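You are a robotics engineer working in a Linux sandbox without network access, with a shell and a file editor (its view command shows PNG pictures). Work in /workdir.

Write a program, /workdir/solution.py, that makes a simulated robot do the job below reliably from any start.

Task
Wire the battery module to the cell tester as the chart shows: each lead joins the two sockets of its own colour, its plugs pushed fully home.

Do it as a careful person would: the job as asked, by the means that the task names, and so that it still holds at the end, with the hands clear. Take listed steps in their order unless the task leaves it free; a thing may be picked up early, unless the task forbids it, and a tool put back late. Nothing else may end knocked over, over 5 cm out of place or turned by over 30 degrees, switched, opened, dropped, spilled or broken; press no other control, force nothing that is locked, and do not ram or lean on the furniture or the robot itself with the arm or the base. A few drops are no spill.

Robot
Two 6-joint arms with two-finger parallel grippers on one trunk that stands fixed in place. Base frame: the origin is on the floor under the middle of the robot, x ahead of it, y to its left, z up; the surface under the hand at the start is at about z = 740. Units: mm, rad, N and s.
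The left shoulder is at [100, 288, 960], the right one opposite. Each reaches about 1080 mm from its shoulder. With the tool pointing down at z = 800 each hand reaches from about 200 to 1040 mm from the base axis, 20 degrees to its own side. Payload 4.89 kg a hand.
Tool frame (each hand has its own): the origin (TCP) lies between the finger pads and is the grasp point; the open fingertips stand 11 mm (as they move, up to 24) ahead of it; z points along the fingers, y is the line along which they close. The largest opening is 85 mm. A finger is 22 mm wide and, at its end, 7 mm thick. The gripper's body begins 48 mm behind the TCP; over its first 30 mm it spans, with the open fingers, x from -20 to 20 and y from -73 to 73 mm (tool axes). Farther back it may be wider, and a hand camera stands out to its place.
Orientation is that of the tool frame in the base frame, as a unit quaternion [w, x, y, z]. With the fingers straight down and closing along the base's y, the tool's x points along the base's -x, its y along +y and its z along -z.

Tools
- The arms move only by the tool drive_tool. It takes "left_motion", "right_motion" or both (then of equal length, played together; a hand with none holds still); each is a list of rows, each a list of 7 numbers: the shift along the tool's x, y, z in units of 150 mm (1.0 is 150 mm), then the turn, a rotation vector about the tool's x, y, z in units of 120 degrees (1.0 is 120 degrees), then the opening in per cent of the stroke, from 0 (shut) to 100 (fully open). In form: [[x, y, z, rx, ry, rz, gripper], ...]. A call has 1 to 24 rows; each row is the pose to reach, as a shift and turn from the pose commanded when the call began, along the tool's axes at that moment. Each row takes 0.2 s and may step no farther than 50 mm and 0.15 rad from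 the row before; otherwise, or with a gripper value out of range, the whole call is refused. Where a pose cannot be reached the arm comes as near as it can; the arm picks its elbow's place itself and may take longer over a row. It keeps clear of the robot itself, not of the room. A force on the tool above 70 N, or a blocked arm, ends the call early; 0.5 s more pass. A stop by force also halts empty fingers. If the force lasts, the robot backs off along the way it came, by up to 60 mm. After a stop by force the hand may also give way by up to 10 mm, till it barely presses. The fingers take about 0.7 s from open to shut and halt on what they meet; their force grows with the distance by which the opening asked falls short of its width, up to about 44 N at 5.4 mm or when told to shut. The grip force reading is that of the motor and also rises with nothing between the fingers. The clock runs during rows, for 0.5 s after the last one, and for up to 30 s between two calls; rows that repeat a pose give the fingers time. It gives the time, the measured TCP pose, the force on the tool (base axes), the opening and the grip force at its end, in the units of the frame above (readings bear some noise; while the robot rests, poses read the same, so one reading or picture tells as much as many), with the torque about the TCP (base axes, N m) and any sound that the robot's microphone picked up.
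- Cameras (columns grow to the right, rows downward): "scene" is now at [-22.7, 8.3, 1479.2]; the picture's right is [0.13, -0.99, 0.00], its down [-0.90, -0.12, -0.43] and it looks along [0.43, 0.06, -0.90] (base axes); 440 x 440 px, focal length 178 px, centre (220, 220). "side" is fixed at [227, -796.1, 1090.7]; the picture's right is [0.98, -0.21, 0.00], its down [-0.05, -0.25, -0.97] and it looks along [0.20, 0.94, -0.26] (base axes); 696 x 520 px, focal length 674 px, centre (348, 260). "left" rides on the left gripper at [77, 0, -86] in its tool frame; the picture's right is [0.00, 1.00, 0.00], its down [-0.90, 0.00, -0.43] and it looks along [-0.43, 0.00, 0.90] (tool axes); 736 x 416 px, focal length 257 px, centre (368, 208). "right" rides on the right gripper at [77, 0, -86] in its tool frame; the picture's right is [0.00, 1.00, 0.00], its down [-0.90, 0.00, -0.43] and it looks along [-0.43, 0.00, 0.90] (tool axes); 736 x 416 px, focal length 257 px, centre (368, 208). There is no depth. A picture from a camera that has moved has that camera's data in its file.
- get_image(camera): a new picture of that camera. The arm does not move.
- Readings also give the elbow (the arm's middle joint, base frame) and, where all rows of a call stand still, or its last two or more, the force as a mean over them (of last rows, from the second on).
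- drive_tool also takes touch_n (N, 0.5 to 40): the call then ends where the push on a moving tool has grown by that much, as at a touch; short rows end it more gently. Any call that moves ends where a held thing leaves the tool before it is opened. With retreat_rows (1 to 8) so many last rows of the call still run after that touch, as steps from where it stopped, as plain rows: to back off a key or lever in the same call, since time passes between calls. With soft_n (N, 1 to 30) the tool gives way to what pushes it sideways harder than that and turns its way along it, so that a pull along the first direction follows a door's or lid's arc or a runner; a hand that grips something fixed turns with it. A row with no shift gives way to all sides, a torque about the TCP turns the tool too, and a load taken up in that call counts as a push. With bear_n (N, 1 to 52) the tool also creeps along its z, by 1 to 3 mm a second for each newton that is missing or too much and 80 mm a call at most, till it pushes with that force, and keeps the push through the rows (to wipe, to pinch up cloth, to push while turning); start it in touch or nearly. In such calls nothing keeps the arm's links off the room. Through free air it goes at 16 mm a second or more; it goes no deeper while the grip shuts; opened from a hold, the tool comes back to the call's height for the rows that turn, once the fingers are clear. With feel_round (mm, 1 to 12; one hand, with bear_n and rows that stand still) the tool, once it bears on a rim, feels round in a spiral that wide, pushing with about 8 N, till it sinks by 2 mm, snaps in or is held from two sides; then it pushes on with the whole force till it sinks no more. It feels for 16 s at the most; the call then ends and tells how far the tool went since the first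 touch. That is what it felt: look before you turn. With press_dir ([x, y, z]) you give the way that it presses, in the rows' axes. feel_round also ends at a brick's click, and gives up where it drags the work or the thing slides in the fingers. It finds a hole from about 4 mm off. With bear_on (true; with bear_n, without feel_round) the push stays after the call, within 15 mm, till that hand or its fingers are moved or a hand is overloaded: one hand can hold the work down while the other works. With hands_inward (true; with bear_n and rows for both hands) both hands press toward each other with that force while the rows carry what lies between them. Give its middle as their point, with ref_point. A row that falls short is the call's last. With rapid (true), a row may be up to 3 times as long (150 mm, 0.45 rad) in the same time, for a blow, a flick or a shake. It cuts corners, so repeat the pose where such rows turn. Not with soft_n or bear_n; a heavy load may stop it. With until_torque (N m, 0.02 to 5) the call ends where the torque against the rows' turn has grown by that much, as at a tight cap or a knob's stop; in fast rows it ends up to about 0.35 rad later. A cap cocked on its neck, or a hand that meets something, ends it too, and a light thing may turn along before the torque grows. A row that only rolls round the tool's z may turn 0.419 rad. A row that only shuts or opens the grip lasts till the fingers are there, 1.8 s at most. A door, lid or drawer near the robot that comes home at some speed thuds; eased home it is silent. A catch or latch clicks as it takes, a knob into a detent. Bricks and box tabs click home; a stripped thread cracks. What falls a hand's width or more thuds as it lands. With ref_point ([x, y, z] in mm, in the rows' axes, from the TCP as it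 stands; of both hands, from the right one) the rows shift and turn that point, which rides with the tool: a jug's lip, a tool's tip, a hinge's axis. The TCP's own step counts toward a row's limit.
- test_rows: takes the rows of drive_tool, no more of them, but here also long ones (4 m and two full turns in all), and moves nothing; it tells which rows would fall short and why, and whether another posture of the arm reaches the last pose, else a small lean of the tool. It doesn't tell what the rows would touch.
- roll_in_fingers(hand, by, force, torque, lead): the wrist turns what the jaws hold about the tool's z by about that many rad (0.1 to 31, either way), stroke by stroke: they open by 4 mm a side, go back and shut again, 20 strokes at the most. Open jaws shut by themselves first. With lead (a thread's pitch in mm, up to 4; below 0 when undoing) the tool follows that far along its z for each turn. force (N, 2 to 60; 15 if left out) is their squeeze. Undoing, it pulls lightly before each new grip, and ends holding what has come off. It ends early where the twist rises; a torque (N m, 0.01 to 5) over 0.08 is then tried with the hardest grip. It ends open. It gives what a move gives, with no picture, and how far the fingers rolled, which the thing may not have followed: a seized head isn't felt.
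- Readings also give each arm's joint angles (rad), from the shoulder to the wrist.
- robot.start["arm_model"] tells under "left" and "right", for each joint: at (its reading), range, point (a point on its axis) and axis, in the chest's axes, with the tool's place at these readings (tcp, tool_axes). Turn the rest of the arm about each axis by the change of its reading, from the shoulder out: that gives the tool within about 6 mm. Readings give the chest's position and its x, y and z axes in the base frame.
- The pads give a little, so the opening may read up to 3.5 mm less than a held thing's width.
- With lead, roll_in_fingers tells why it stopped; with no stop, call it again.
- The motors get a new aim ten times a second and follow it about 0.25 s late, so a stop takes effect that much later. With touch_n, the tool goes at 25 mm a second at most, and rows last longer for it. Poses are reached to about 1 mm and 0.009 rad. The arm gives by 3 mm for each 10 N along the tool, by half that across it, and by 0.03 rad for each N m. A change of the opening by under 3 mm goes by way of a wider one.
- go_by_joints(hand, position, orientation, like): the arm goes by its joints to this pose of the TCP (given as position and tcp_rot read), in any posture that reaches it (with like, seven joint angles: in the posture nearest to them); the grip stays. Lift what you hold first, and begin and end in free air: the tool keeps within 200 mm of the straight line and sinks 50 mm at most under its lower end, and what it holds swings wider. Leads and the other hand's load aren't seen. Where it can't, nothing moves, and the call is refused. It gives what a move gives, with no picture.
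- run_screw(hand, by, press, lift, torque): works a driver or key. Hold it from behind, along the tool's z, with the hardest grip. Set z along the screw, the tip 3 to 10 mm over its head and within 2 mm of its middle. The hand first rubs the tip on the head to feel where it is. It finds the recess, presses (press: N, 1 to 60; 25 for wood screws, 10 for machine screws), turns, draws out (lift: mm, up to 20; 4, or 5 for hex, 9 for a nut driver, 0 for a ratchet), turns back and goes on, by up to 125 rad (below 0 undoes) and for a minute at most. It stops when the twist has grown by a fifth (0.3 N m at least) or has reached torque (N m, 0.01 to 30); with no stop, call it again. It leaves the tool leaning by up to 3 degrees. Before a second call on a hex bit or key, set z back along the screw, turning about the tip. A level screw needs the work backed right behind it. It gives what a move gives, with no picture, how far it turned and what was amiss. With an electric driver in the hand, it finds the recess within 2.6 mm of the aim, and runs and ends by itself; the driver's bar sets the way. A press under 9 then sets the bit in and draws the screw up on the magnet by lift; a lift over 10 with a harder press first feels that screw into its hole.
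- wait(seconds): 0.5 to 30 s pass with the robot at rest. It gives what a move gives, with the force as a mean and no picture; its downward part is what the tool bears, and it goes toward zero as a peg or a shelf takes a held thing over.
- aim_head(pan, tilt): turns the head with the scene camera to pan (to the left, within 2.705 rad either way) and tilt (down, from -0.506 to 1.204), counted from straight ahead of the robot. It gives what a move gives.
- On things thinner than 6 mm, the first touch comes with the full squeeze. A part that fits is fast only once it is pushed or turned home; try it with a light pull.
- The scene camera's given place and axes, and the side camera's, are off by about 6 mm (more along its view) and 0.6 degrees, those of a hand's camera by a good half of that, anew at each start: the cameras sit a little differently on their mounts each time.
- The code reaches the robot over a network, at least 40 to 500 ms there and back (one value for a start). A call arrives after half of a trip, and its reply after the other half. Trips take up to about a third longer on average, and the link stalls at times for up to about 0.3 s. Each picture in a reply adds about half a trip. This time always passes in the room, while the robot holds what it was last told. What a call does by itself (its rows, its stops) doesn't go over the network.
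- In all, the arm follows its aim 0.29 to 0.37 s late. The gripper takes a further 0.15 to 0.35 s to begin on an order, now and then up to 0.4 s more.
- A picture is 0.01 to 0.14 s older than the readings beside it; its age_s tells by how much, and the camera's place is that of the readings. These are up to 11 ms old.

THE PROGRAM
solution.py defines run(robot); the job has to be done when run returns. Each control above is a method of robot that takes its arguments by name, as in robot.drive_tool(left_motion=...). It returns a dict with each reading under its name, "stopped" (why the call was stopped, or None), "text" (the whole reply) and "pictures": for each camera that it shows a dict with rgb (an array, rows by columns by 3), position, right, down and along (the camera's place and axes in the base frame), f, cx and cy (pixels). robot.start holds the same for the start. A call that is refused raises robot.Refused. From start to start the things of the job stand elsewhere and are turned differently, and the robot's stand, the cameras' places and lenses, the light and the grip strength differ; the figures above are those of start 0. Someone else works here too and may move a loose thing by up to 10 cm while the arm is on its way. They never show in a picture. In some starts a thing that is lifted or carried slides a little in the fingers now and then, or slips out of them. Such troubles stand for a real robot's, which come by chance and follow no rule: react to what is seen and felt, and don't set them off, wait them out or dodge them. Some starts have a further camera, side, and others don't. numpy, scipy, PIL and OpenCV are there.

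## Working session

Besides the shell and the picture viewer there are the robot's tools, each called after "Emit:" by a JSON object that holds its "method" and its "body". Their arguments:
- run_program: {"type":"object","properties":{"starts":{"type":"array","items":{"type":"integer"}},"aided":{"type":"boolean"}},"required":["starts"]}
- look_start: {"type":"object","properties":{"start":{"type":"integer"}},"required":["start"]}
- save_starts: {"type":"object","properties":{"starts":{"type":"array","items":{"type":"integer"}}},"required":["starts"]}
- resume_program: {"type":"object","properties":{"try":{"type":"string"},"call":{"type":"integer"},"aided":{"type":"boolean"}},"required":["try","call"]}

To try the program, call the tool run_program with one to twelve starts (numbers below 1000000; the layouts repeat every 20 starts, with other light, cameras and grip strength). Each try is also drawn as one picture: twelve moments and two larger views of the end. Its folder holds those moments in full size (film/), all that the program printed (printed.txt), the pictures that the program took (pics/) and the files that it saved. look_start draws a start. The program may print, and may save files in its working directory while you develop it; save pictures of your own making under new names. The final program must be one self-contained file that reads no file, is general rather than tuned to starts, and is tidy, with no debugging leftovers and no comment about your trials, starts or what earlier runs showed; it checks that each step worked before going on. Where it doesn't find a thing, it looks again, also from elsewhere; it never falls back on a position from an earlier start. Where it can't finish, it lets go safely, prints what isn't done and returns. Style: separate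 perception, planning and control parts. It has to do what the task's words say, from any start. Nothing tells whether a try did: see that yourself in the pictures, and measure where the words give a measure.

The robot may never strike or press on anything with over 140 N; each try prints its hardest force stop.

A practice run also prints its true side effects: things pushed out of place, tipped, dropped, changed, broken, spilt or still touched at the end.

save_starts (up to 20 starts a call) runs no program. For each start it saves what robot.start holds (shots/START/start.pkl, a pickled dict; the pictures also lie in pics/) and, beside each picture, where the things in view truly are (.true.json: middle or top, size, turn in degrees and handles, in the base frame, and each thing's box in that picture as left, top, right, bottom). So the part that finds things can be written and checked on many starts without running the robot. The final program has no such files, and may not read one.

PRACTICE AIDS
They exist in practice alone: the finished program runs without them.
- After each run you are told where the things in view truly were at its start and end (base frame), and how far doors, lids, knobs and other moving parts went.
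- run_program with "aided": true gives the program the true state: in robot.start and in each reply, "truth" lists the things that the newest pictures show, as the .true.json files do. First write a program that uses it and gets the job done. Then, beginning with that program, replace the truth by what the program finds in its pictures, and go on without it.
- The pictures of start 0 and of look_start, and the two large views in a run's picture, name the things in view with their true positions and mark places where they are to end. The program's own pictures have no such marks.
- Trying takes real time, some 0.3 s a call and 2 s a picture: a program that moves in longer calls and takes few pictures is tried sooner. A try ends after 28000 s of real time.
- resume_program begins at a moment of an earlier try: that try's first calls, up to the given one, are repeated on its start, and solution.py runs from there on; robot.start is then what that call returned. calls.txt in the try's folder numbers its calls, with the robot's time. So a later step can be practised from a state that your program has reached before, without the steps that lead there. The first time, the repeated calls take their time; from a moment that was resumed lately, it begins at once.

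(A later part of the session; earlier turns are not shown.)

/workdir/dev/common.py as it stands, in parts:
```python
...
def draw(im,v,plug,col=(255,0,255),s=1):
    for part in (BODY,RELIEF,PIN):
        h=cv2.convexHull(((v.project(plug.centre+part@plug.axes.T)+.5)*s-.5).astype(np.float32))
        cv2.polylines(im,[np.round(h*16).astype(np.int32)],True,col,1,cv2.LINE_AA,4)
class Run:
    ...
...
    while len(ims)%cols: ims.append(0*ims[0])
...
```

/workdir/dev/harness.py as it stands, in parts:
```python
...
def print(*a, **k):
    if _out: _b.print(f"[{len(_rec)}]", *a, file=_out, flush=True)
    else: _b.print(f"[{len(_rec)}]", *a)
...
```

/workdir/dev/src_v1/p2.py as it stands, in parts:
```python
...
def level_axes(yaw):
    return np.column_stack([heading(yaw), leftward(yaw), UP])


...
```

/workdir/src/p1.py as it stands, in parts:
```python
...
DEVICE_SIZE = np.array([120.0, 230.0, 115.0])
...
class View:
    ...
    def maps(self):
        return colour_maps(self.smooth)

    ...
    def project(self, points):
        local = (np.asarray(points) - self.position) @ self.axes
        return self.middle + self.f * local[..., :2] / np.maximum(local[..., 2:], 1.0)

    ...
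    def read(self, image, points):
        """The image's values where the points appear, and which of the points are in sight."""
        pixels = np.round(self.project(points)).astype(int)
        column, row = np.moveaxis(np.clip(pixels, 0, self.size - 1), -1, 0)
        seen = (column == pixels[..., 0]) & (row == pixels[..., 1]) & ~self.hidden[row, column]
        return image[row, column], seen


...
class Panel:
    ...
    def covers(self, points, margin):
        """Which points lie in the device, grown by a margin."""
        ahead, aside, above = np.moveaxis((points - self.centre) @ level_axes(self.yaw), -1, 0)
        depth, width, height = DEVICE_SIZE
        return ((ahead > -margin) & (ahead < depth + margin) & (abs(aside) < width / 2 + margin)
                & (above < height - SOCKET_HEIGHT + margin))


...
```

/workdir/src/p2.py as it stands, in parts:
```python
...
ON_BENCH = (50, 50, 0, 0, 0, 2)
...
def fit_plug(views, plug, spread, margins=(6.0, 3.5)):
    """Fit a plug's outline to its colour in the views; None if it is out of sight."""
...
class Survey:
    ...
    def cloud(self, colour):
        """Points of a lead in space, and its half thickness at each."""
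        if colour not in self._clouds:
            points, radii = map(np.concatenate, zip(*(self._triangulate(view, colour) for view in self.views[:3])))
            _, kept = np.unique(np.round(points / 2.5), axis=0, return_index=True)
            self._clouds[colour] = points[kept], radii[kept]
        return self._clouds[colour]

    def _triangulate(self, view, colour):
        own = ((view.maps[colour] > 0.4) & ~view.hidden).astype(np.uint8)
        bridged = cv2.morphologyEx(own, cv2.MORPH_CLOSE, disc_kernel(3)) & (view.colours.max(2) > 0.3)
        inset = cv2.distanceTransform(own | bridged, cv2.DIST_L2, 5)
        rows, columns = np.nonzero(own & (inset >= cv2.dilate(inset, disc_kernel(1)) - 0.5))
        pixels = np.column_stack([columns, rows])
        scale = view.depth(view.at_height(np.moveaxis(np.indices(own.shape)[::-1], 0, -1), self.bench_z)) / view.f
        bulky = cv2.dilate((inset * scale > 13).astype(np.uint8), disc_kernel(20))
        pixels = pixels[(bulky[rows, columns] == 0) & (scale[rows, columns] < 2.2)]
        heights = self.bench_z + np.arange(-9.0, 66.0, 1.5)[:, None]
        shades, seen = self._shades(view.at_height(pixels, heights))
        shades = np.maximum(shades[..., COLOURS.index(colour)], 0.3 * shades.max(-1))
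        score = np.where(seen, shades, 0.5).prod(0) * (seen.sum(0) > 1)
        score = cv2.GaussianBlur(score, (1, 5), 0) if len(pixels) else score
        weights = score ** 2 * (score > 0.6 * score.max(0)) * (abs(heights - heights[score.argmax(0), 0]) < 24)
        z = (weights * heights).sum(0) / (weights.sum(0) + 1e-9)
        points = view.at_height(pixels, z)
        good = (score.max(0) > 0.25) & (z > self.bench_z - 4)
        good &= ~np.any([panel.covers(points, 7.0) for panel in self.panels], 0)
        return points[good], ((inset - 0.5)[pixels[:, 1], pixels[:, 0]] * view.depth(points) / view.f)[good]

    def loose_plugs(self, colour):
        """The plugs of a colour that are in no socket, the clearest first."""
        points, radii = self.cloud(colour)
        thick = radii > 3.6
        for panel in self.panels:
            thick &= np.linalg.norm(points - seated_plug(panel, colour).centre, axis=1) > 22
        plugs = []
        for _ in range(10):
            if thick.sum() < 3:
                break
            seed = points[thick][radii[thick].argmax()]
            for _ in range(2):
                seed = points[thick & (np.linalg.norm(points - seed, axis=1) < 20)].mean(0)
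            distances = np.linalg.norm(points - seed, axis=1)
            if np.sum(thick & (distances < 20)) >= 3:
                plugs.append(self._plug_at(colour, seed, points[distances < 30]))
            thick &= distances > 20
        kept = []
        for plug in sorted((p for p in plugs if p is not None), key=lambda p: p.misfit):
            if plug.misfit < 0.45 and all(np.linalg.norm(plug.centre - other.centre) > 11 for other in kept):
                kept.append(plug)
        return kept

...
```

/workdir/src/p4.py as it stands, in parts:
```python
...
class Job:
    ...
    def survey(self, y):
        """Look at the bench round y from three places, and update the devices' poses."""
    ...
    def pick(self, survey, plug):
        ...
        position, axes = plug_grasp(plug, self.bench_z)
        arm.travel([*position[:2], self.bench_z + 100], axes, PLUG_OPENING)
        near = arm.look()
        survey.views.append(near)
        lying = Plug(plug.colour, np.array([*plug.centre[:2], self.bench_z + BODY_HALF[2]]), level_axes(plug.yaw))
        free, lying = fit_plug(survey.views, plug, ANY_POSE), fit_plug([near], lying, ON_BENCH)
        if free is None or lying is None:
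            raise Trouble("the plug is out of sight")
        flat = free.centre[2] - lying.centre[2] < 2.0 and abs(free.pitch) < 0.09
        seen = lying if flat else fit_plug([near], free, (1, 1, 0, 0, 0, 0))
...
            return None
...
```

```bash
        print("pick", plug.colour, lying.centre.round(1), round(lying.yaw, 3), round(lying.misfit, 3), "free", (free.centre - lying.centre).round(1), round(free.pitch, 3), round(free.misfit, 3), flat)  # dev
        if seen is None or seen.misfit > 0.3 or np.linalg.norm(seen.centre - plug.centre) > 8:
            raise Trouble("the plug is no longer where it was")
        grasp = free_plug_grasp(seen, survey)
        if grasp is None:
            return None
        position, axes = grasp
        arm.move(position + 16 * UP, axes, step=15)
        stopped = arm.drive(position, axes, step=4, touch_n=4.0)
        if arm.position[2] > position[2] + 5:
            raise Trouble("the fingers met something on the way down")
        arm.grip(0.0)
        hold = Hold.of(seen, arm.position, arm.axes)
        print("  grip", bool(stopped), arm.gap, (arm.position - position).round(1), hold.offset.round(1), round(hold.tilt, 3))  # dev
        if not arm.holds_plug():
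            raise Trouble("the fingers didn't close on the plug alone")
        return hold

    def slip(self, view, hold):
        """How far the held plug seems to have slid lengthwise."""
        expected = hold.plug(self.arm.position, self.arm.axes)
        masks = view.hidden
        view.hide(expected.place(lattice([2.0, 60.0], [-14.0, 14.0], [6.0]).reshape(-1, 3)))
        seen = fit_plug([view], expected, LENGTHWISE)
        view.hidden = masks
        if seen is not None: print("  slip", ((seen.centre - expected.centre) @ expected.axes).round(1), round(seen.misfit, 2), self.arm.gap)  # dev
        if seen is None or seen.misfit > 0.45 or not self.arm.holds_plug():
            return np.inf
        return float((seen.centre - expected.centre) @ expected.axes[:, 0])

    def socket_pose(self, hold, device, depth):
        return hold.pose_for(seated_plug(self.panels[device], hold.colour, depth))

    def insert(self, hold, device):
        """Carry the held plug to its socket and push it home; False if it has to be gripped anew."""
        arm = self.arm
        self.slip(arm.look(), hold)  # dev
        for attempt in range(2):
            position, axes = self.socket_pose(hold, device, -22)
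            position = position + CARRY_HEIGHT * UP
            if attempt == 0:
                arm.creep([*arm.aim[:2], position[2]], step=8)
                arm.creep(position, axes, step=10)
            else:
                arm.creep(position, axes)
            view = arm.look()
            if not arm.holds_plug():
                raise Trouble("the plug slipped out of the fingers")
            panel = follow_panel([view], self.panels[device])
            print("  panel", None if panel is None else ((panel.centre - self.panels[device].centre).round(2), round(panel.yaw - self.panels[device].yaw, 4)))  # dev
            self.slip(view, hold)  # dev
            if panel is None:
                return False
            self.panels[device] = panel
            arm.creep(*self.socket_pose(hold, device, -8), step=8)
            if abs(self.slip(arm.look(), hold)) > 2.5:
                return False
            arm.settle_at(*self.socket_pose(hold, device, -3))
            arm.move(*self.socket_pose(hold, device, 6), step=3, loaded=True)
            print("  enter", ((arm.position - self.socket_pose(hold, device, 0)[0]) @ level_axes(panel.yaw)).round(1), arm.force)  # dev
            if -arm.force @ heading(panel.yaw) < 7.5:
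                self.push_home(hold, device)
                return True
            arm.look()  # dev
            arm.move(*self.socket_pose(hold, device, -12), step=6)
        return False

    def push_home(self, hold, device):
        """Push on until the plug stands firm, then let go."""
        arm = self.arm
        inward = heading(self.panels[device].yaw)
        for depth in (25, 28, 32, 36):
            arm.move(*self.socket_pose(hold, device, depth), step=3, loaded=True)
            print("  push", depth, ((arm.position - self.socket_pose(hold, device, 0)[0]) @ level_axes(self.panels[device].yaw)).round(1), arm.force)  # dev
            if -arm.force @ inward > 16:
                break
        arm.move(arm.position, step=3, loaded=True)
        arm.grip(PLUG_OPENING)
        arm.rise(850.0)

    def lay_down(self, hold, rest):
        """Take the held plug back to the bench and let it go."""
        arm = self.arm
        position, axes = hold.pose_for(rest)
        height = max(arm.aim[2], position[2] + SOCKET_HEIGHT + CARRY_HEIGHT - BODY_HALF[2])
        arm.creep([*arm.aim[:2], height])
        arm.creep([*position[:2], height], axes, step=10)
        arm.drive(position + UP, axes, step=5, touch_n=3.0)
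        arm.grip(PLUG_OPENING)
        arm.rise()

    def check_sockets(self, device, colours):
        """Look at plugs in a device from where the hand is; returns how far each is in."""
        view = self.arm.look()
        self.panels[device] = follow_panel([view], self.panels[device]) or self.panels[device]
        return {colour: plug_depth([view], self.panels[device], colour) for colour in colours}

    # -- The job

    def work_on(self, colour):
        """One step toward having a lead wired: free a plug, or plug one in."""
        survey, plugs = self.find_ends(colour)
        belt = Belt(survey, [c for c in COLOURS if not self.open_devices(c)])
        for plug in plugs:
            covered = colour not in self.on_top and belt.clearance(plug.centre) < 12
            if covered or not can_reach_plug(plug, survey):
                return self.draw_out(survey, belt, plug)
        plug, device = next_connection(plugs, self.open_devices(colour), self.panels)
        self.use_nearer_arm(plug.centre, self.panels[device].socket(colour))
        hold = self.pick(survey, plug)
        if hold is None:
            return self.draw_out(survey, belt, plug)
        self.on_top.add(colour)
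        if not self.insert(hold, device):
            return self.lay_down(hold, plan_rest(survey, belt, plug, self.anchors(colour)))
        if self.check_sockets(device, [colour])[colour] is not None:
            self.seated.add((colour, device))
        return None

    def let_go(self):
        arm = self.arm
        if arm.opening < CABLE_OPENING:
            arm.grip(PLUG_OPENING)
        arm.rise()

    def wire_lead(self, colour):
        for _ in range(12):
            if not self.open_devices(colour):
                return
            try:
                self.work_on(colour)
            except Trouble as trouble:
                print(f"{colour} lead: {trouble}")
                self.let_go()

    def inspect(self):
        for device, panel in enumerate(self.panels):
            self.use_nearer_arm(panel.centre)
            self.arm.travel(panel.centre + level_axes(panel.yaw) @ [-95, 0, 85], tool_axes(panel.yaw, 0.15), 85.0)
            self.check_sockets(device, COLOURS)

    def wire(self):
        self.set_up()
        print({c: p.round() for c, p in self.places.items()}, lead_order(self.places, self.panels))  # dev
        for colour in lead_order(self.places, self.panels):
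            self.wire_lead(colour)
        self.inspect()
        self.survey(self.middle[1])  # dev
        self.arm.park()
        print("seated", len(self.seated), [(p.centre.round(1), round(p.yaw, 3)) for p in self.panels])


def run(robot):
    Job(robot).wire()
E
cat > dev/build.sh <<'E'
cd /workdir; cat src/p1.py src/p2.py src/p3.py src/p4.py dev/harness.py > solution.py; python3 -c "import solution"; rm -rf __pycache__
E
sh dev/build.sh
cat > dev/common.py <<'E'
import pickle,time,sys,glob,json
for _f in (1,2,3,4): exec(compile(open(f'/workdir/src/p{_f}.py').read(),f'src/p{_f}.py','exec'))
np.set_printoptions(suppress=True,linewidth=200,legacy="1.25")
PIN = turned_part((14, 1.8), (27, 2.0), (32, 1.5), (PIN_TIP, 0.7))
def draw(im,v,plug,col=(255,0,255),s=1):
    for part in (BODY,RELIEF,PIN):
        h=cv2.convexHull(((v.project(plug.centre+part@plug.axes.T)+.5)*s-.5).astype(np.float32))
        cv2.polylines(im,[np.round(h*16).astype(np.int32)],True,col,1,cv2.LINE_AA,4)
class Run:
    def __init__(s,d):
        d=glob.glob('/workdir/runs/'+d)[0] if not d.startswith('/') else d
        s.start,s.rec=pickle.load(open(d+'/rec.pkl','rb')); s.M={}; s.panels=[]
        import re
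        cal=[np.array(re.search(r'calibration \d+ \[(.*)\]',l)[1].split(),float) for l in open(d+'/out.txt') if 'calibration' in l]
        for side,c,o in zip(('left','right'),cal[-2:],(('black','blue','green','yellow','red'),('black','red','blue','green','yellow'))):
            s.M[side]=c[4:]; s.panels.append(Panel(c[:3],c[3],o))
        s.P=[i+1 for i,r in enumerate(s.rec) if r[0]=='get_image']; s.bench=np.mean([p.centre[2] for p in s.panels])-45
    def view(s,i):
        i=max(k for k in s.P if k<=i)
        side,p=list(s.rec[i-1][2]['pictures'].items())[0]; rd=s.rec[i-2][2]; q=list(rd[side+'_tcp_rot'])
        v=View(p,s.M[side]); v.rgb=p['rgb']; v.tcp=np.array(rd[side+'_position']); v.tool=Rotation.from_quat(q[1:]+q[:1]).as_matrix(); v.gap=rd[side+'_finger_gap']; v.i=i
        v.hide_gripper(v.tcp,v.tool,v.gap); return v
    def survey(s,i,n=3):
        vs=[s.view(k) for k in [k for k in s.P if k<=i][-n:]]
        return Survey(vs,[track_panel(vs,p) or p for p in s.panels],s.bench)
RGB={'black':(255,255,255),'blue':(0,255,255),'green':(160,255,0),'yellow':(255,150,0),'red':(255,0,200)}
def save(ims,cols,name='a'):
    while len(ims)%cols: ims.append(0*ims[0])
    cv2.imwrite(f'/workdir/dev/{name}.png',np.vstack([np.hstack(ims[r:r+cols]) for r in range(0,len(ims),cols)])[...,::-1])
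E
cat > dev/t3.py <<'E'
exec(open('dev/common.py').read())
R=Run('005_start0'); print(R.P)
vs=[R.view(i) for i in (58,62,67)]
S=Survey(vs,R.panels,R.bench); ims=[v.rgb.copy() for v in vs]
for c in COLOURS:
    t=time.time(); pts,r=S.cloud(c); t1=time.time(); ps=S.loose_plugs(c)
    print(c,len(pts),np.percentile(pts[:,2],[5,25,50,75,95]).round(1),round(t1-t,2),round(time.time()-t1,2),[(p.centre.round(1),round(p.yaw,2),round(p.pitch,2),round(p.misfit,2)) for p in ps])
    for v,im in zip(vs,ims):
        for u in v.project(pts).round().astype(int):
            if 0<=u[0]<736 and 0<=u[1]<416: im[u[1],u[0]]=RGB[c]
        for p in ps: draw(im,v,p)
save([im[::-1,::-1] for im in ims],2)
E
python3 dev/t3.py
```

```text
[7, 10, 13, 16, 19, 22, 25, 28, 33, 36, 39, 42, 45, 48, 51, 54, 58, 62, 67, 71, 74, 77, 81, 85, 90, 95, 99, 105, 110, 114, 117, 120, 124, 127, 132, 137, 141, 145, 149, 153, 156, 159, 163, 169, 174, 179, 183, 187, 192, 196, 199, 202, 206, 209, 214, 219, 223, 227, 231, 235, 238, 241, 245, 248, 253, 258, 262, 266, 270, 274, 277, 280, 284, 287, 292, 297, 301, 305, 309, 313, 316, 319, 323, 326, 331, 336, 340, 346, 350, 354, 357, 360, 364, 367, 372, 377, 381, 384]
black 1596 [737.8 741.8 750.9 773.3 791.5] 0.84 3.23 [(array([447.1, 197.9, 745.3]), -0.05, 0.0, 0.07), (array([559.5,  54.3, 791.1]), 0.32, 1.08, 0.12), (array([661.8,  81.3, 805.6]), -2.9, -0.08, 0.21), (array([ 909.4, -565.4,  742. ]), -0.86, -0.19, 0.27), (array([646.4,  77.3, 803.2]), -2.92, -1.02, 0.28), (array([620.1,  69.9, 814.5]), 0.04, 0.58, 0.29), (array([555.5,  52. , 811.3]), -2.82, -0.87, 0.29)]
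blue 478 [736.3 741.4 744.4 749.5 763.5] 0.19 0.92 [(array([457.8, 251.4, 744.7]), -0.0, -0.01, 0.05), (array([457.6, 137.9, 746.7]), -0.06, 0.06, 0.07)]
green 340 [736.7 741.  744.1 752.8 764.3] 0.17 2.08 [(array([429. ,  44.6, 747. ]), -0.16, 0.02, 0.03), (array([409.9, -64.7, 747.6]), -0.1, 0.16, 0.03)]
yellow 641 [737.4 741.7 744.2 749.  762.8] 0.2 1.02 [(array([ 527.8, -296.6,  747.1]), 0.28, 0.01, 0.04), (array([ 500.6, -189. ,  746.4]), 0.29, 0.03, 0.04)]
red 433 [736.9 741.8 744.  749.8 767.7] 0.2 0.96 [(array([471. , 111.3, 746. ]), -0.01, 0.01, 0.03), (array([471.3,  -0.3, 746.5]), 0.0, 0.16, 0.04)]
```

```bash
cd /workdir && python3 - <<'E'
import re
p=open('src/p2.py').read()
p=p.replace("""        good &= ~np.any([panel.covers(points, 7.0) for panel in self.panels], 0)
""","""        good &= self._in_work_area(points)
""")
p=p.replace("""    def loose_plugs(self, colour):""","""    def _in_work_area(self, points):
        \"\"\"In front of the devices or beside them, but neither on nor between them.\"\"\"
        ahead, aside, _ = np.moveaxis([(points - p.centre) @ level_axes(p.yaw) for p in self.panels], -1, 0)
        return (((ahead < -7) | (abs(aside) > DEVICE_SIZE[1] / 2 + 25)).all(0)
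                & ((ahead > -380) & (ahead < 110) & (abs(aside) < 450)).any(0))

    def loose_plugs(self, colour):""")
open('src/p2.py','w').write(p)
p=open('src/p4.py').read()
p=p.replace("""        flat = free.centre[2] - lying.centre[2] < 2.0 and abs(free.pitch) < 0.09
""","""        level = fit_plug(survey.views, lying, ON_BENCH)
        flat = level.misfit < free.misfit + 0.025
""").replace("round(free.misfit, 3), flat)","round(free.misfit, 3), round(level.misfit, 3), flat)")
open('src/p4.py','w').write(p)
E
python3 dev/t3.py | tail -5 | cut -c1-250; sh dev/build.sh
```

```text
black 701 [737.6 741.1 744.5 751.4 779.9] 0.86 1.2 [(array([447.1, 197.9, 745.3]), -0.05, 0.0, 0.07), (array([570.8, 288.1, 814.8]), -2.59, 0.5, 0.4)]
blue 478 [736.3 741.4 744.4 749.5 763.5] 0.19 0.94 [(array([457.8, 251.4, 744.7]), -0.0, -0.01, 0.05), (array([457.6, 137.9, 746.7]), -0.06, 0.06, 0.07)]
green 340 [736.7 741.  744.1 752.8 764.3] 0.19 1.74 [(array([429. ,  44.6, 747. ]), -0.16, 0.02, 0.03), (array([409.9, -64.7, 747.6]), -0.1, 0.16, 0.03)]
yellow 641 [737.4 741.7 744.2 749.  762.8] 0.14 0.65 [(array([ 527.8, -296.6,  747.1]), 0.28, 0.01, 0.04), (array([ 500.6, -189. ,  746.4]), 0.29, 0.03, 0.04)]
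red 433 [736.9 741.8 744.  749.8 767.7] 0.14 0.64 [(array([471. , 111.3, 746. ]), -0.01, 0.01, 0.03), (array([471.3,  -0.3, 746.5]), 0.0, 0.16, 0.04)]
```

Emit:
{"method": "run_program", "body": {"starts": [0,3]}}

```text
start 0: the program ran to its end; ended at 1082 s after 753 calls; force stops 0; side effects: none; picture: runs/006_start0/film.png
truly, at the start (base frame, mm): black test lead middle [333.0, 257.0, 743.0]; black plug middle [449.0, 312.0, 746.0], turned -89.0 degrees; black plug middle [451.0, 200.0, 746.0], turned -92.0 degrees; blue test lead middle [344.0, 196.0, 742.0]; blue plug middle [462.0, 253.0, 746.0], turned -90.0 degrees; blue plug middle [462.0, 141.0, 746.0], turned -90.0 degrees; red test lead middle [358.0, 57.0, 742.0]; red plug middle [475.0, 113.0, 746.0], turned -90.0 degrees; red plug middle [475.0, 1.0, 746.0], turned -90.0 degrees; green test lead middle [308.0, 9.0, 743.0]; green plug middle [433.0, 46.0, 746.0], turned -99.0 degrees; green plug middle [415.0, -65.0, 746.0], turned -99.0 degrees; yellow test lead middle [403.0, -271.0, 742.0]; yellow plug middle [504.0, -188.0, 746.0], turned -76.0 degrees; yellow plug middle [531.0, -297.0, 746.0], turned -76.0 degrees; cell tester middle [618.0, -68.0, 797.0], turned -90.0 degrees
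truly, at the end (base frame, mm): black test lead middle [296.0, 246.0, 742.0]; black plug middle [447.0, 311.0, 746.0], turned -77.0 degrees; black plug middle [370.0, 166.0, 746.0], turned -91.0 degrees; blue test lead middle [447.0, 70.0, 761.0]; blue plug middle [528.0, 214.0, 785.0], turned -82.0 degrees; blue plug middle [547.0, -68.0, 785.0], turned -90.0 degrees; red test lead middle [432.0, 25.0, 763.0]; red plug middle [544.0, 95.0, 785.0], turned -83.0 degrees; red plug middle [547.0, -28.0, 785.0], turned -90.0 degrees; green test lead middle [450.0, 28.0, 761.0]; green plug middle [534.0, 174.0, 785.0], turned -82.0 degrees; green plug middle [547.0, -108.0, 785.0], turned -90.0 degrees; yellow test lead middle [451.0, -11.0, 764.0]; yellow plug middle [539.0, 135.0, 785.0], turned -82.0 degrees; yellow plug middle [547.0, -148.0, 785.0], turned -90.0 degrees; green t-shirt middle [381.0, -513.0, 762.0]

start 3: the program ran to its end; ended at 1120 s after 777 calls; force stops 0; side effects: none; picture: runs/006_start3/film.png
truly, at the start (base frame, mm): black test lead middle [367.0, 220.0, 742.0]; black plug middle [493.0, 253.0, 746.0], turned -101.0 degrees; black plug middle [472.0, 143.0, 746.0], turned -101.0 degrees; blue test lead middle [338.0, 156.0, 743.0]; blue plug middle [459.0, 207.0, 746.0], turned -92.0 degrees; blue plug middle [452.0, 95.0, 746.0], turned -92.0 degrees; red test lead middle [328.0, 15.0, 742.0]; red plug middle [449.0, 63.0, 746.0], turned -94.0 degrees; red plug middle [442.0, -49.0, 746.0], turned -94.0 degrees; green test lead middle [358.0, -139.0, 743.0]; green plug middle [475.0, -80.0, 746.0], turned -90.0 degrees; green plug middle [476.0, -192.0, 746.0], turned -90.0 degrees; yellow test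 lead middle [361.0, -162.0, 742.0]; yellow plug middle [483.0, -112.0, 746.0], turned -92.0 degrees; yellow plug middle [476.0, -224.0, 746.0], turned -94.0 degrees; cell tester middle [604.0, -126.0, 797.0], turned -89.0 degrees
truly, at the end (base frame, mm): black test lead middle [334.0, 228.0, 742.0]; black plug middle [493.0, 253.0, 746.0], turned -101.0 degrees; black plug middle [386.0, 118.0, 746.0], turned -111.0 degrees; blue test lead middle [458.0, 24.0, 761.0]; blue plug middle [547.0, 172.0, 785.0], turned -90.0 degrees; blue plug middle [532.0, -127.0, 785.0], turned -89.0 degrees; red test lead middle [427.0, -12.0, 762.0]; red plug middle [547.0, 52.0, 785.0], turned -90.0 degrees; red plug middle [532.0, -87.0, 785.0], turned -89.0 degrees; green test lead middle [459.0, -16.0, 760.0]; green plug middle [547.0, 132.0, 785.0], turned -90.0 degrees; green plug middle [533.0, -167.0, 785.0], turned -89.0 degrees; yellow test lead middle [457.0, -56.0, 765.0]; yellow plug middle [547.0, 92.0, 785.0], turned -90.0 degrees; yellow plug middle [534.0, -207.0, 785.0], turned -89.0 degrees; green t-shirt middle [381.0, -563.0, 762.0]
```

```bash
cd /workdir; cut -c1-230 runs/006_start0/out.txt | head -150
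```

```text
[26] calibration 31 [538.5072 176.6066 784.2745   0.111    1.5809   3.963    1.2677   0.0012   0.0008  -0.0125] 0.11
[52] calibration 31 [557.51   -68.8012 784.8787   0.0047   2.0981   0.0728  11.5814   0.0027   0.002    0.0005] 0.087
[62]   panel 0 [-0.9  0.6  0. ] -0.002 True
[62]   panel 1 [0.1 0.4 0. ] -0.003 True
[73]   panel 0 [ 1.  -0.4  0. ] 0.0 True
[73]   panel 1 [1.2 1.7 0. ] 0.001 True
[73] {'black': array([446., 255., 745.]), 'blue': array([457., 196., 746.]), 'green': array([421.,  -9., 746.]), 'yellow': array([ 509., -223.,  747.]), 'red': array([471.,  57., 746.])} ['green', 'blue', 'black', 'yellow', 'red']
[82]   panel 0 [-0.6 -0.   0. ] 0.003 True
[82]   panel 1 [-0.7 -0.7  0. ] 0.001 True
[82] ends green [(array([430.,  46., 746.]), -0.15, 0.02, 0.05), (array([412., -64., 746.]), -0.15, 0.05, 0.05), (array([240.,   3., 744.]), -1.81, 0.09, 0.39), (array([244., -10., 746.]), -1.54, 0.13, 0.44)]
[86] pick green [429.9  46.3 745.6] -0.156 0.036 free [-0.2  0.1  0.5] 0.038 0.039 0.041 True
[86]     clutter 0.0 0 0
[89]   grip False 11.8 [-1.5  0.4  2.2] [-2.6 -0.  24.2] 0.209
[91]   slip [-1.5  0.1 -0. ] 0.01 11.8
[95]   panel (array([ 0.49, -0.32,  0.  ]), -0.002)
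[95]   slip [ 0.2  0.1 -0. ] 0.02 11.8
[98]   slip [-0.1 -0.   0. ] 0.02 11.8
[101]   enter [ 4.7  0.1 -0.3] [-0.8 -1.9  2.1]
[102]   push 25 [18.5  0.1  0.4] [-16.8  -5.2   2.8]
[107]     depth green [18.  -0.2  0. ] 0.03
[118]   panel 0 [-0.5  0.4  0. ] 0.001 True
[118]   panel 1 [-0.  -0.1  0. ] -0.0 True
[118] ends green [(array([415., -62., 746.]), -0.66, 0.05, 0.05)]
[124] pick green [413.8 -63.6 745.6] -0.66 0.05 free [-1.4  1.7  3.6] 0.024 0.071 0.096 False
[124]     clutter 0.0 0 0
[127]   grip False 12.0 [0.1 1.5 1.3] [-2.4 -0.  22.2] 0.205
[129]   slip [-2.1 -1.1  0. ] 0.01 12.0
[133]   panel (array([-0.85, -1.65,  0.  ]), 0.0014)
[133]   slip [-1.6 -1.   0. ] 0.03 12.0
[136]   slip [-1.4 -0.8  0. ] 0.02 12.0
[138]   enter [0.2 0.1 1.1] [-18.3  -3.4   4.8]
[144]   panel (array([-0.02,  0.2 ,  0.  ]), -0.0001)
[144]   slip [-1.5 -1.  -0. ] 0.03 12.0
[147]   slip [-1.3 -1.3 -0. ] 0.05 12.0
[152]   enter [-0.   1.5  0.2] [-17.8   1.7   6.9]
[170]   panel 0 [-0.1  0.6  0. ] -0.002 True
[170]   panel 1 [0.6 0.6 0. ] -0.001 True
[170] ends green [(array([401., -93., 747.]), -0.89, 0.03, 0.05), (array([ 383., -382.,  760.]), -0.14, 0.42, 0.3)]
[174] pick green [401.5 -93.6 745.6] -0.888 0.042 free [-0.6  0.8  1.9] 0.043 0.044 0.055 True
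[174]     clutter 0.0 0 0
[177]   grip False 12.3 [-1.4  1.1 -0.3] [-3.2  0.  21.8] 0.211
[179]   slip [-1.7 -1.1 -0. ] 0.02 12.3
[183]   panel (array([-0.14, -0.43,  0.  ]), 0.003)
[183]   slip [-1.4 -0.8  0. ] 0.03 12.3
[186]   slip [-1.5 -1.4  0. ] 0.04 12.3
[189]   enter [ 5.9  1.  -0.1] [-0.5 -2.7 -1.6]
[190]   push 25 [19.2  0.7  0.1] [-16.2   0.7   1.6]
[195]     depth green [17.8  0.2  0. ] 0.03
[206]   panel 0 [ 0.6 -0.6  0. ] -0.0 True
[206]   panel 1 [1.4 2.5 0. ] 0.001 True
[206] ends blue [(array([457., 252., 746.]), -0.02, 0.1, 0.04), (array([458., 141., 745.]), 0.03, 0.06, 0.11)]
[206] pull [458. 141. 745.] -11 Pull(spot=array([405.54427327, 140.60777085, 746.81120313]), yaw=0.028769414122922443, lift=14.0, goal=array([327.60198693, 185.60777085, 746.81120313]), turn=0.0)
[214]   cable 2.3 [0.1 1.6 1.4] [-0.3 -0.2 -0.2]
[231]   panel 0 [-0.1  0.1  0. ] -0.001 True
[231]   panel 1 [-0.2  0.2  0. ] -0.001 True
[231] ends blue [(array([457., 253., 746.]), -0.02, 0.11, 0.04), (array([379., 184., 745.]), 0.09, 0.02, 0.04)]
[235] pick blue [380.3 184.2 745.6] 0.093 0.067 free [-0.3  0.2  0.8] 0.088 0.056 0.066 True
[235]     clutter 0.0 0 9
[235]     clutter 3.5 0 3
[238]   grip False 11.8 [-1.4 -0.1 -0.1] [-2.3 -0.  25.3] 0.206
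[240]   slip [-2.5  0.2  0. ] 0.02 11.8
[245]   panel (array([-0.33, -1.47,  0.  ]), 0.0006)
[245]   slip [-0.3  0.1 -0. ] 0.17 11.8
[248]   slip [-0.9  0.1 -0. ] 0.16 11.8
[251]   enter [ 5.5 -0.  -0. ] [-0.7 -2.4 -2.5]
[252]   push 25 [18.5 -0.3 -0.1] [-17.9   1.2   2.8]
[257]     depth blue [17.1  0.1  0. ] 0.03
[267]   panel 0 [ 0.  -0.1  0. ] 0.001 True
[267]   panel 1 [0.7 1.6 0. ] 0.001 True
[267] ends blue [(array([454., 249., 745.]), 1.09, 0.06, 0.05), (array([544., -63., 788.]), 0.3, 0.2, 0.19)]
[271] pick blue [454.3 248.7 745.6] 1.056 0.079 free [-0.1  0.3 -0.7] 0.07 0.053 0.071 True
[271]     clutter 0.0 0 0
[274]   grip False 12.0 [0.1 0.7 0.6] [-0.8 -0.  22.2] 0.21
[276]   slip [-1.5  0.  -0. ] 0.03 12.0
[280]   panel (array([ 0.27, -0.29,  0.  ]), 0.0009)
[280]   slip [-0.9 -0.2 -0. ] 0.19 12.0
[283]   slip [-1.2 -0.4 -0. ] 0.19 12.0
[285]   enter [5.6 0.2 0.1] [-1.6 -1.1  0.8]
[286]   push 25 [18.4  0.   0.4] [-15.   -5.9   3.6]
[287]   push 28 [20.1  1.3  0.5] [-21.7  -2.1   5.4]
[292]     depth blue [16.5  0.1  0. ] 0.03
[303]   panel 0 [0.  0.4 0. ] -0.002 True
[303]   panel 1 [ 0.5 -0.1  0. ] -0.003 True
[303] ends black [(array([363., 469., 743.]), 1.74, -0.69, 0.23), (array([549., 609., 757.]), -1.49, 0.02, 0.26), (array([561., 617., 750.]), -0.6, -0.32, 0.32), (array([241.,  86., 743.]), -1.72, 0.2, 0.35), (array([358., 462., 7
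[303] pull [363. 469. 743.] 281 Pull(spot=array([349.29104952, 459.03550206, 771.11091798]), yaw=-1.668648985787355, lift=14.0, goal=array([274.29104952, 459.03550206, 771.11091798]), turn=0.6686489857873548)
[310]   cable 0.0 [-1.  -0.1 -0.3] [-0.6  0.2  0.2]
[312] black lead: the fingers missed the cable
[324]   panel 0 [ 0.1 -0.1  0. ] 0.001 True
[324]   panel 1 [-0.1  0.   0. ] 0.001 True
[324] ends black [(array([490., 165., 747.]), -0.19, -0.29, 0.04), (array([548., 613., 758.]), -3.08, 0.32, 0.27), (array([362., 467., 748.]), 0.24, -1.1, 0.28), (array([358., 512., 749.]), 1.5, -0.23, 0.34)]
[324] pull [490. 165. 747.] -49 Pull(spot=array([381.93688605, 176.1407124 , 753.61868706]), yaw=0.04039373037540184, lift=14.0, goal=array([261.93688605, 176.1407124 , 753.61868706]), turn=0.0)
[331]   cable 1.6 [-0.3 -0.  -0.2] [-0.5 -0.9 -0.3]
[349]   panel 0 [-0.1  0.   0. ] -0.001 True
[349]   panel 1 [-0.2  0.1  0. ] -0.0 True
[349] ends black [(array([368., 165., 744.]), -0.04, -0.04, 0.03), (array([363., 470., 743.]), 1.73, -0.68, 0.26), (array([358., 505., 749.]), 1.5, -0.37, 0.32), (array([243., 272., 748.]), 0.74, -1.38, 0.44)]
[349] pull [363. 470. 743.] 279 Pull(spot=array([349.83209965, 461.89516932, 771.33131941]), yaw=-1.43566446623485, lift=14.0, goal=array([274.83209965, 461.89516932, 771.33131941]), turn=0.43566446623484967)
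[356]   cable 0.0 [0.2 0.2 0.7] [ 0.6 -0.1 -0.2]
[358] black lead: the fingers missed the cable
[370]   panel 0 [0.2 0.1 0. ] 0.0 True
[370]   panel 1 [ 0.2 -0.   0. ] 0.002 True
[370] ends black [(array([362., 464., 749.]), 0.65, -1.06, 0.28), (array([240., 115., 743.]), -1.72, 0.29, 0.36), (array([233., 256., 744.]), -2.29, 0.16, 0.42)]
[370] pull [362. 464. 749.] 276 Pull(spot=array([348.12195512, 464.58879144, 782.97749668]), yaw=-1.4636975571023774, lift=14.0, goal=array([273.12195512, 464.58879144, 782.97749668]), turn=0.46369755710237737)
[377]   cable 0.1 [-0.7  0.2  1.4] [0.  0.3 0.1]
[379] black lead: the fingers missed the cable
[391]   panel 0 [0.  0.1 0. ] 0.0 True
[391]   panel 1 [0.1 0.  0. ] -0.001 True
[391] ends black [(array([368., 165., 744.]), -0.04, -0.04, 0.03), (array([362., 467., 748.]), 0.17, -1.1, 0.3), (array([358., 504., 749.]), 1.52, -0.21, 0.33), (array([549., 614., 759.]), 3.1, 0.32, 0.34), (array([233., 256., 747
[391] pull [362. 467. 748.] 278 Pull(spot=array([350.09203046, 469.72693524, 770.19602518]), yaw=-1.5591971590928368, lift=14.0, goal=array([290.09203046, 469.72693524, 770.19602518]), turn=0.5591971590928368)
[398]   cable 0.2 [-0.9  0.6 -1.2] [1.1 0.  0.3]
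[400] black lead: the fingers missed the cable
[412]   panel 0 [-0.1 -0.1  0. ] -0.001 True
[412]   panel 1 [-0.2  0.1  0. ] 0.001 True
[412] ends black [(array([368., 165., 744.]), -0.04, -0.04, 0.03), (array([361., 467., 749.]), -0.12, -1.14, 0.32), (array([358., 500., 751.]), 1.49, -0.34, 0.33), (array([233., 255., 747.]), -2.26, 0.23, 0.41)]
[412] pull [361. 467. 749.] 278 Pull(spot=array([349.34541994, 473.79614184, 772.03711564]), yaw=-1.6493753557109194, lift=14.0, goal=array([274.34541994, 473.79614184, 772.03711564]), turn=0.6493753557109194)
[419]   cable 0.2 [-0.5  0.  -0. ] [ 1.2  0.3 -0.3]
[421] black lead: the fingers missed the cable
[433]   panel 0 [-0.  0.  0.] -0.0 True
[433]   panel 1 [ 0.1 -0.1  0. ] -0.001 True
[433] ends black [(array([363., 468., 743.]), 1.68, -0.84, 0.24), (array([547., 611., 759.]), -0.76, -0.28, 0.25), (array([358., 514., 748.]), 1.52, -0.3, 0.33), (array([234., 256., 745.]), -2.29, 0.15, 0.42)]
[433] pull [363. 468. 743.] 278 Pull(spot=array([350.66145984, 470.09414762, 765.06430521]), yaw=-1.653842092856196, lift=14.0, goal=array([290.66145984, 470.09414762, 765.06430521]), turn=0.6538420928561961)
[440]   cable 0.1 [0.2 0.7 0.4] [-0.4  0.2  0.7]
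[442] black lead: the fingers missed the cable
[454]   panel 0 [-0.   0.1  0. ] 0.001 True
[454]   panel 1 [-0.   0.2  0. ] -0.001 True
[454] ends black [(array([547., 610., 758.]), -0.61, -0.43, 0.23), (array([362., 471., 745.]), 1.72, -0.48, 0.29), (array([240., 115., 741.]), -1.72, 0.24, 0.36), (array([233., 256., 746.]), -2.28, 0.2, 0.43)]
[454] pull [362. 471. 745.] 282 Pull(spot=array([351.05136781, 474.3886256 , 762.88228253]), yaw=-1.6187271332089699, lift=14.0, goal=array([291.05136781, 474.3886256 , 762.88228253]), turn=0.6187271332089699)
[462]   cable 0.0 [-0.4  0.2 -0.5] [-0.7  0.1 -0.7]
[464] black lead: the fingers missed the cable
[476]   panel 0 [ 0.2 -0.3  0. ] -0.0 True
[476]   panel 1 [ 0.  -0.3  0. ] -0.001 True
[476] ends black [(array([368., 165., 743.]), -0.03, -0.03, 0.03), (array([525., 461., 754.]), 2.76, -0.73, 0.21), (array([363., 464., 747.]), 0.65, -1.07, 0.25), (array([548., 611., 758.]), -0.27, -0.46, 0.3), (array([232., 257.,
[476] pull [525. 461. 754.] 231 None
[476] black lead: the black cable has no free stretch
[485]   panel 0 [0.  0.1 0. ] -0.001 True
[485]   panel 1 [ 0.2 -0.1  0. ] 0.003 True
[485] ends black [(array([368., 165., 744.]), -0.04, -0.04, 0.03), (array([552., 615., 753.]), -0.71, -0.43, 0.25), (array([362., 472., 746.]), -1.34, 0.1, 0.32), (array([233., 258., 750.]), -2.36, 0.33, 0.39)]
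[489] pick black [547.2 615.2 745.6] -0.615 0.69 free [ 0.4 -0.3 11.2] -0.38 0.405 0.429 True
[489] black lead: the plug is no longer where it was
[500]   panel 0 [-0.1  0.1  0. ] 0.0 True
[500]   panel 1 [-0.2  0.2  0. ] -0.001 True
[500] ends black [(array([365., 467., 743.]), 1.23, -0.98, 0.29), (array([240., 117., 741.]), 1.63, -0.24, 0.33), (array([358., 508., 751.]), 1.5, -0.25, 0.34), (array([233., 255., 746.]), -2.25, 0.21, 0.43)]
[500] pull [365. 467. 743.] 278 Pull(spot=array([350.66451485, 473.01347982, 769.44966354]), yaw=-1.6254218649604733, lift=14.0, goal=array([275.66451485, 473.01347982, 769.44966354]), turn=0.625421864960473)
[507]   cable 0.0 [ 0.8  0.8 -1.2] [ 0.2  0.2 -0.2]
[509] black lead: the fingers missed the cable
[521]   panel 0 [-0.1  0.1  0. ] -0.001 True
[521]   panel 1 [-0.  0.  0.] 0.003 True
[521] ends black [(array([363., 465., 747.]), -2.09, 1.04, 0.29), (array([551., 613., 756.]), -0.96, -0.18, 0.32), (array([241., 113., 744.]), -1.69, 0.29, 0.35), (array([233., 255., 748.]), -2.28, 0.25, 0.45)]
[521] pull [363. 465. 747.] 276 Pull(spot=array([353.79285593, 488.84516103, 755.37681552]), yaw=-1.5559754199733318, lift=14.0, goal=array([278.79285593, 488.84516103, 755.37681552]), turn=0.555975419973332)
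[529]   cable 0.2 [1.6 1.1 7.9] [-0.9 -1.  -0.2]
[531] black lead: the fingers missed the cable
```

```bash
cd /workdir && cat > dev/sv.py <<'E'
# sv.py run call colour [colour...]: draw clouds and plugs of the survey that ended at that call
exec(open('/workdir/dev/common.py').read())
R=Run(sys.argv[1]); S=R.survey(int(sys.argv[2])); ims=[v.rgb.copy() for v in S.views]
for c in sys.argv[3:]:
    pts,r=S.cloud(c); ps=S.loose_plugs(c)
    print(c,len(pts),[(p.centre.round(),round(p.yaw,2),round(p.pitch,2),round(p.misfit,2)) for p in ps])
    for v,im in zip(S.views[:2],ims):
        for u in v.project(pts).round().astype(int):
            if 0<=u[0]<736 and 0<=u[1]<416: im[u[1],u[0]]=RGB[c]
        for p in ps: draw(im,v,p)
ims.append(np.dstack([S.views[2].maps[sys.argv[3]]*255]*3).astype(np.uint8))
save([im[::-1,::-1] for im in ims],2)
E
python3 dev/sv.py 006_start0 303 black
```

```text
black 1413 [(array([363., 469., 742.]), 1.74, -0.69, 0.23), (array([549., 611., 756.]), -1.34, -0.09, 0.26), (array([561., 617., 751.]), -0.59, -0.32, 0.32), (array([358., 462., 753.]), -1.77, 1.0, 0.33), (array([241.,  86., 743.]), -1.72, 0.2, 0.35), (array([488., 466., 759.]), 0.47, 0.73, 0.39)]
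```

View /workdir/dev/a.png

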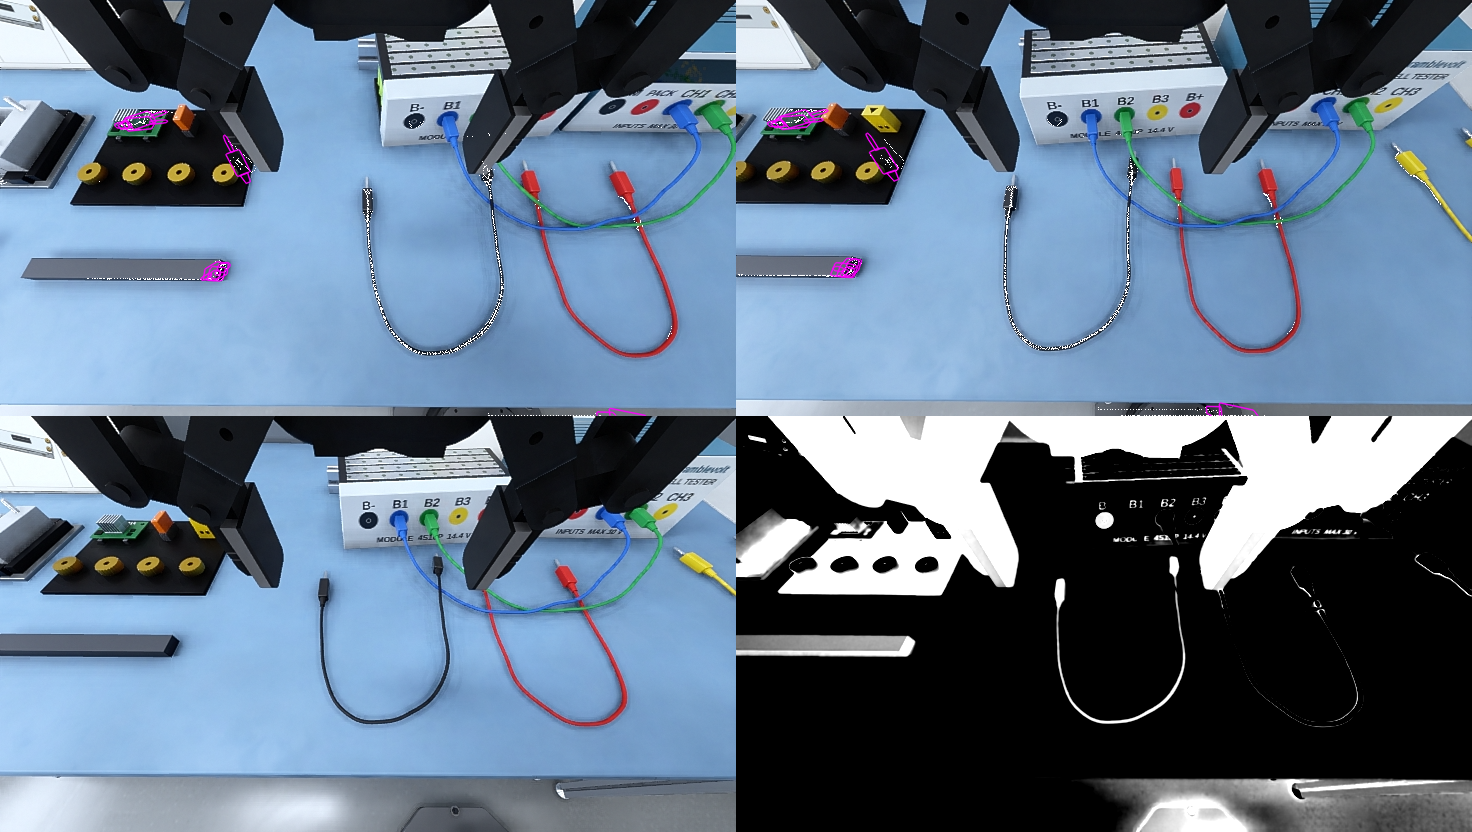

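```bash
cd /workdir && cat > dev/zoom.py <<'E'
# zoom.py run cols calls... : the fingers, enlarged
exec(open('/workdir/dev/common.py').read())
R=Run(sys.argv[1]); ims=[]
for i in sys.argv[3:]:
    v=R.view(int(i)); c=v.project(v.tcp+v.tool@[0,0,20]).round().astype(int)
    im=(255*(v.rgb/255)**.8).astype(np.uint8)[c[1]-60:c[1]+90,c[0]-40:c[0]+40][::-1,::-1]
    im=cv2.resize(im,None,fx=3,fy=3,interpolation=cv2.INTER_CUBIC); cv2.putText(im,str(v.i),(5,18),0,.55,(255,0,255),2); ims.append(im)
save(ims,int(sys.argv[2]))
E
python3 dev/zoom.py 006_start0 6 91 98 129 136 140 154 179 186 240 248 276 283; grep -E "enter|slip|pick|grip" runs/006_start3/out.txt | cut -c1-150 | sed -E 's/ +/ /g' | head -60
```

```text
[88] pick green [470.9 -80.1 745.5] 0.002 0.085 free [-1.8 -0.4 2.2] 0.148 0.051 0.086 False
[91] grip False 11.9 [1.2 0.4 0.1] [-0.8 -0. 21.1] 0.208
[93] slip [-2.5 -0.1 -0. ] 0.02 11.9
[97] slip [0.1 0.1 0. ] 0.01 11.9
[100] slip [ 0.2 -0.1 0. ] 0.01 11.9
[103] enter [-0.8 0.2 0.8] [-18.5 -0.6 3.1]
[109] slip [ 0.4 0.1 -0. ] 0.01 11.9
[112] slip [ 0.7 -0.2 -0. ] 0.01 11.9
[114] enter [-1.2 0.8 1.2] [-20.3 -1.5 5.1]
[138] pick green [473.1 -4.9 745.5] -0.049 0.058 free [-0.7 -0.2 0.8] 0.068 0.048 0.053 True
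[141] grip True 12.0 [-0.2 1.1 -0.6] [-1.8 -0. 21.2] 0.213
[143] slip [-2. -0. 0.] 0.02 12.0
[147] slip [-1.6 -0. -0. ] 0.02 12.0
[150] slip [-1.5 -0.2 -0. ] 0.02 12.0
[152] enter [ 5.6 -0.2 -0.8] [-3.2 0. -2.6]
[173] pick green [ 469. -171.1 745.5] -0.904 0.06 free [-1. 0.9 2. ] 0.09 0.046 0.064 True
[176] grip False 11.9 [-0.8 0. -0.4] [-2.1 0. 21.5] 0.21
[178] slip [-2.2 -0.3 0. ] 0.02 11.9
[182] slip [-0.8 0.4 -0. ] 0.02 11.9
[185] slip [-0.8 0.4 -0. ] 0.02 11.9
[187] enter [ 5.4 -0.4 -0.4] [-1.3 0.9 -0.6]
[234] pick blue [370.1 140.5 745.5] -0.032 0.041 free [-0.3 0.1 0.5] 0.061 0.035 0.042 True
[237] grip False 12.3 [-0.5 -0.4 0.3] [-1.9 0. 22.2] 0.208
[239] slip [-2.2 -0.5 -0. ] 0.02 12.3
[244] slip [-0.9 -0. 0. ] 0.21 12.3
[247] slip [-1. 0. -0.] 0.2 12.3
[252] enter [ 5.9 -0.1 0.2] [-1.2 -0.6 2. ]
[274] pick blue [450.3 187.9 745.5] 1.0 0.051 free [-0.2 0.3 0.1] -0.007 0.045 0.054 True
[277] grip False 11.8 [ 0.6 0.9 -0.5] [-0.5 0. 21.1] 0.209
[279] slip [-1. -0.8 0. ] 0.03 11.8
[283] slip [ 0.3 -0.2 -0. ] 0.09 11.8
[286] slip [ 0.5 -0.3 0. ] 0.09 11.8
[288] enter [ 5.6 -0.2 1. ] [-2.6 -3.6 2.9]
[334] pick yellow [ 403. -151.5 745.5] 0.05 0.029 free [ 0.4 0.1 -0.7] -0.016 0.032 0.033 True
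[367] pick yellow [325.2 -98.7 745.5] 0.373 0.036 free [ 0.3 0. -3.2] -0.108 0.107 0.116 True
[370] grip False 12.1 [-2.3 -0.1 -0.4] [-3.6 -0. 21.8] 0.21
[372] slip [-2.2 -0.4 -0. ] 0.01 12.1
[377] slip [-0.8 -0.3 0. ] 0.01 12.1
[380] slip [-1. -0. 0.] 0.01 12.1
[382] enter [ 4.8 0.4 -0.1] [ 0.1 -1.9 -0.3]
[403] pick yellow [ 467.7 -208.8 745.5] -1.063 0.041 free [-0.2 0.4 1. ] 0.047 0.034 0.04 True
[406] grip False 11.9 [-0.3 0.5 0.9] [-1.9 -0. 22.8] 0.21
[408] slip [-2.9 -0.4 -0. ] 0.01 11.9
[412] slip [-0.1 0.3 0. ] 0.01 11.9
[415] slip [-0.3 0.1 -0. ] 0.01 11.9
[420] enter [ 5.5 0.3 -0. ] [-2.6 3.5 0.9]
[560] pick black [362.3 427.5 745.5] 1.682 0.384 free [-0.3 -3.3 -1.3] -0.218 0.304 0.366 False
[695] pick red [369.3 19.5 745.5] -0.04 0.026 free [ 0.1 -0. 0. ] 0.006 0.029 0.029 True
[698] grip False 12.0 [-0.8 0.6 -0.1] [-2.3 -0. 21.9] 0.21
[700] slip [-2. 0.1 -0. ] 0.01 12.0
[704] slip [-0.5 0. 0. ] 0.01 12.0
[707] slip [-0.9 -0. 0. ] 0.01 12.0
[710] enter [ 5.2 -0.1 0.1] [-0.5 -1.2 0.8]
[733] pick red [368.1 -99.1 745.5] -0.877 0.034 free [-0. 0.6 1.1] 0.02 0.044 0.048 True
[736] grip False 12.0 [ 0.1 0.2 -0.3] [-1.6 -0. 21.5] 0.208
[738] slip [-1.8 -0.3 -0. ] 0.01 12.0
[742] slip [-1.3 0. 0. ] 0.01 12.0
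[745] slip [-1. 0.2 0. ] 0.01 12.0
[747] enter [ 5.3 0.4 -0.4] [-0.4 0.6 0.1]
```

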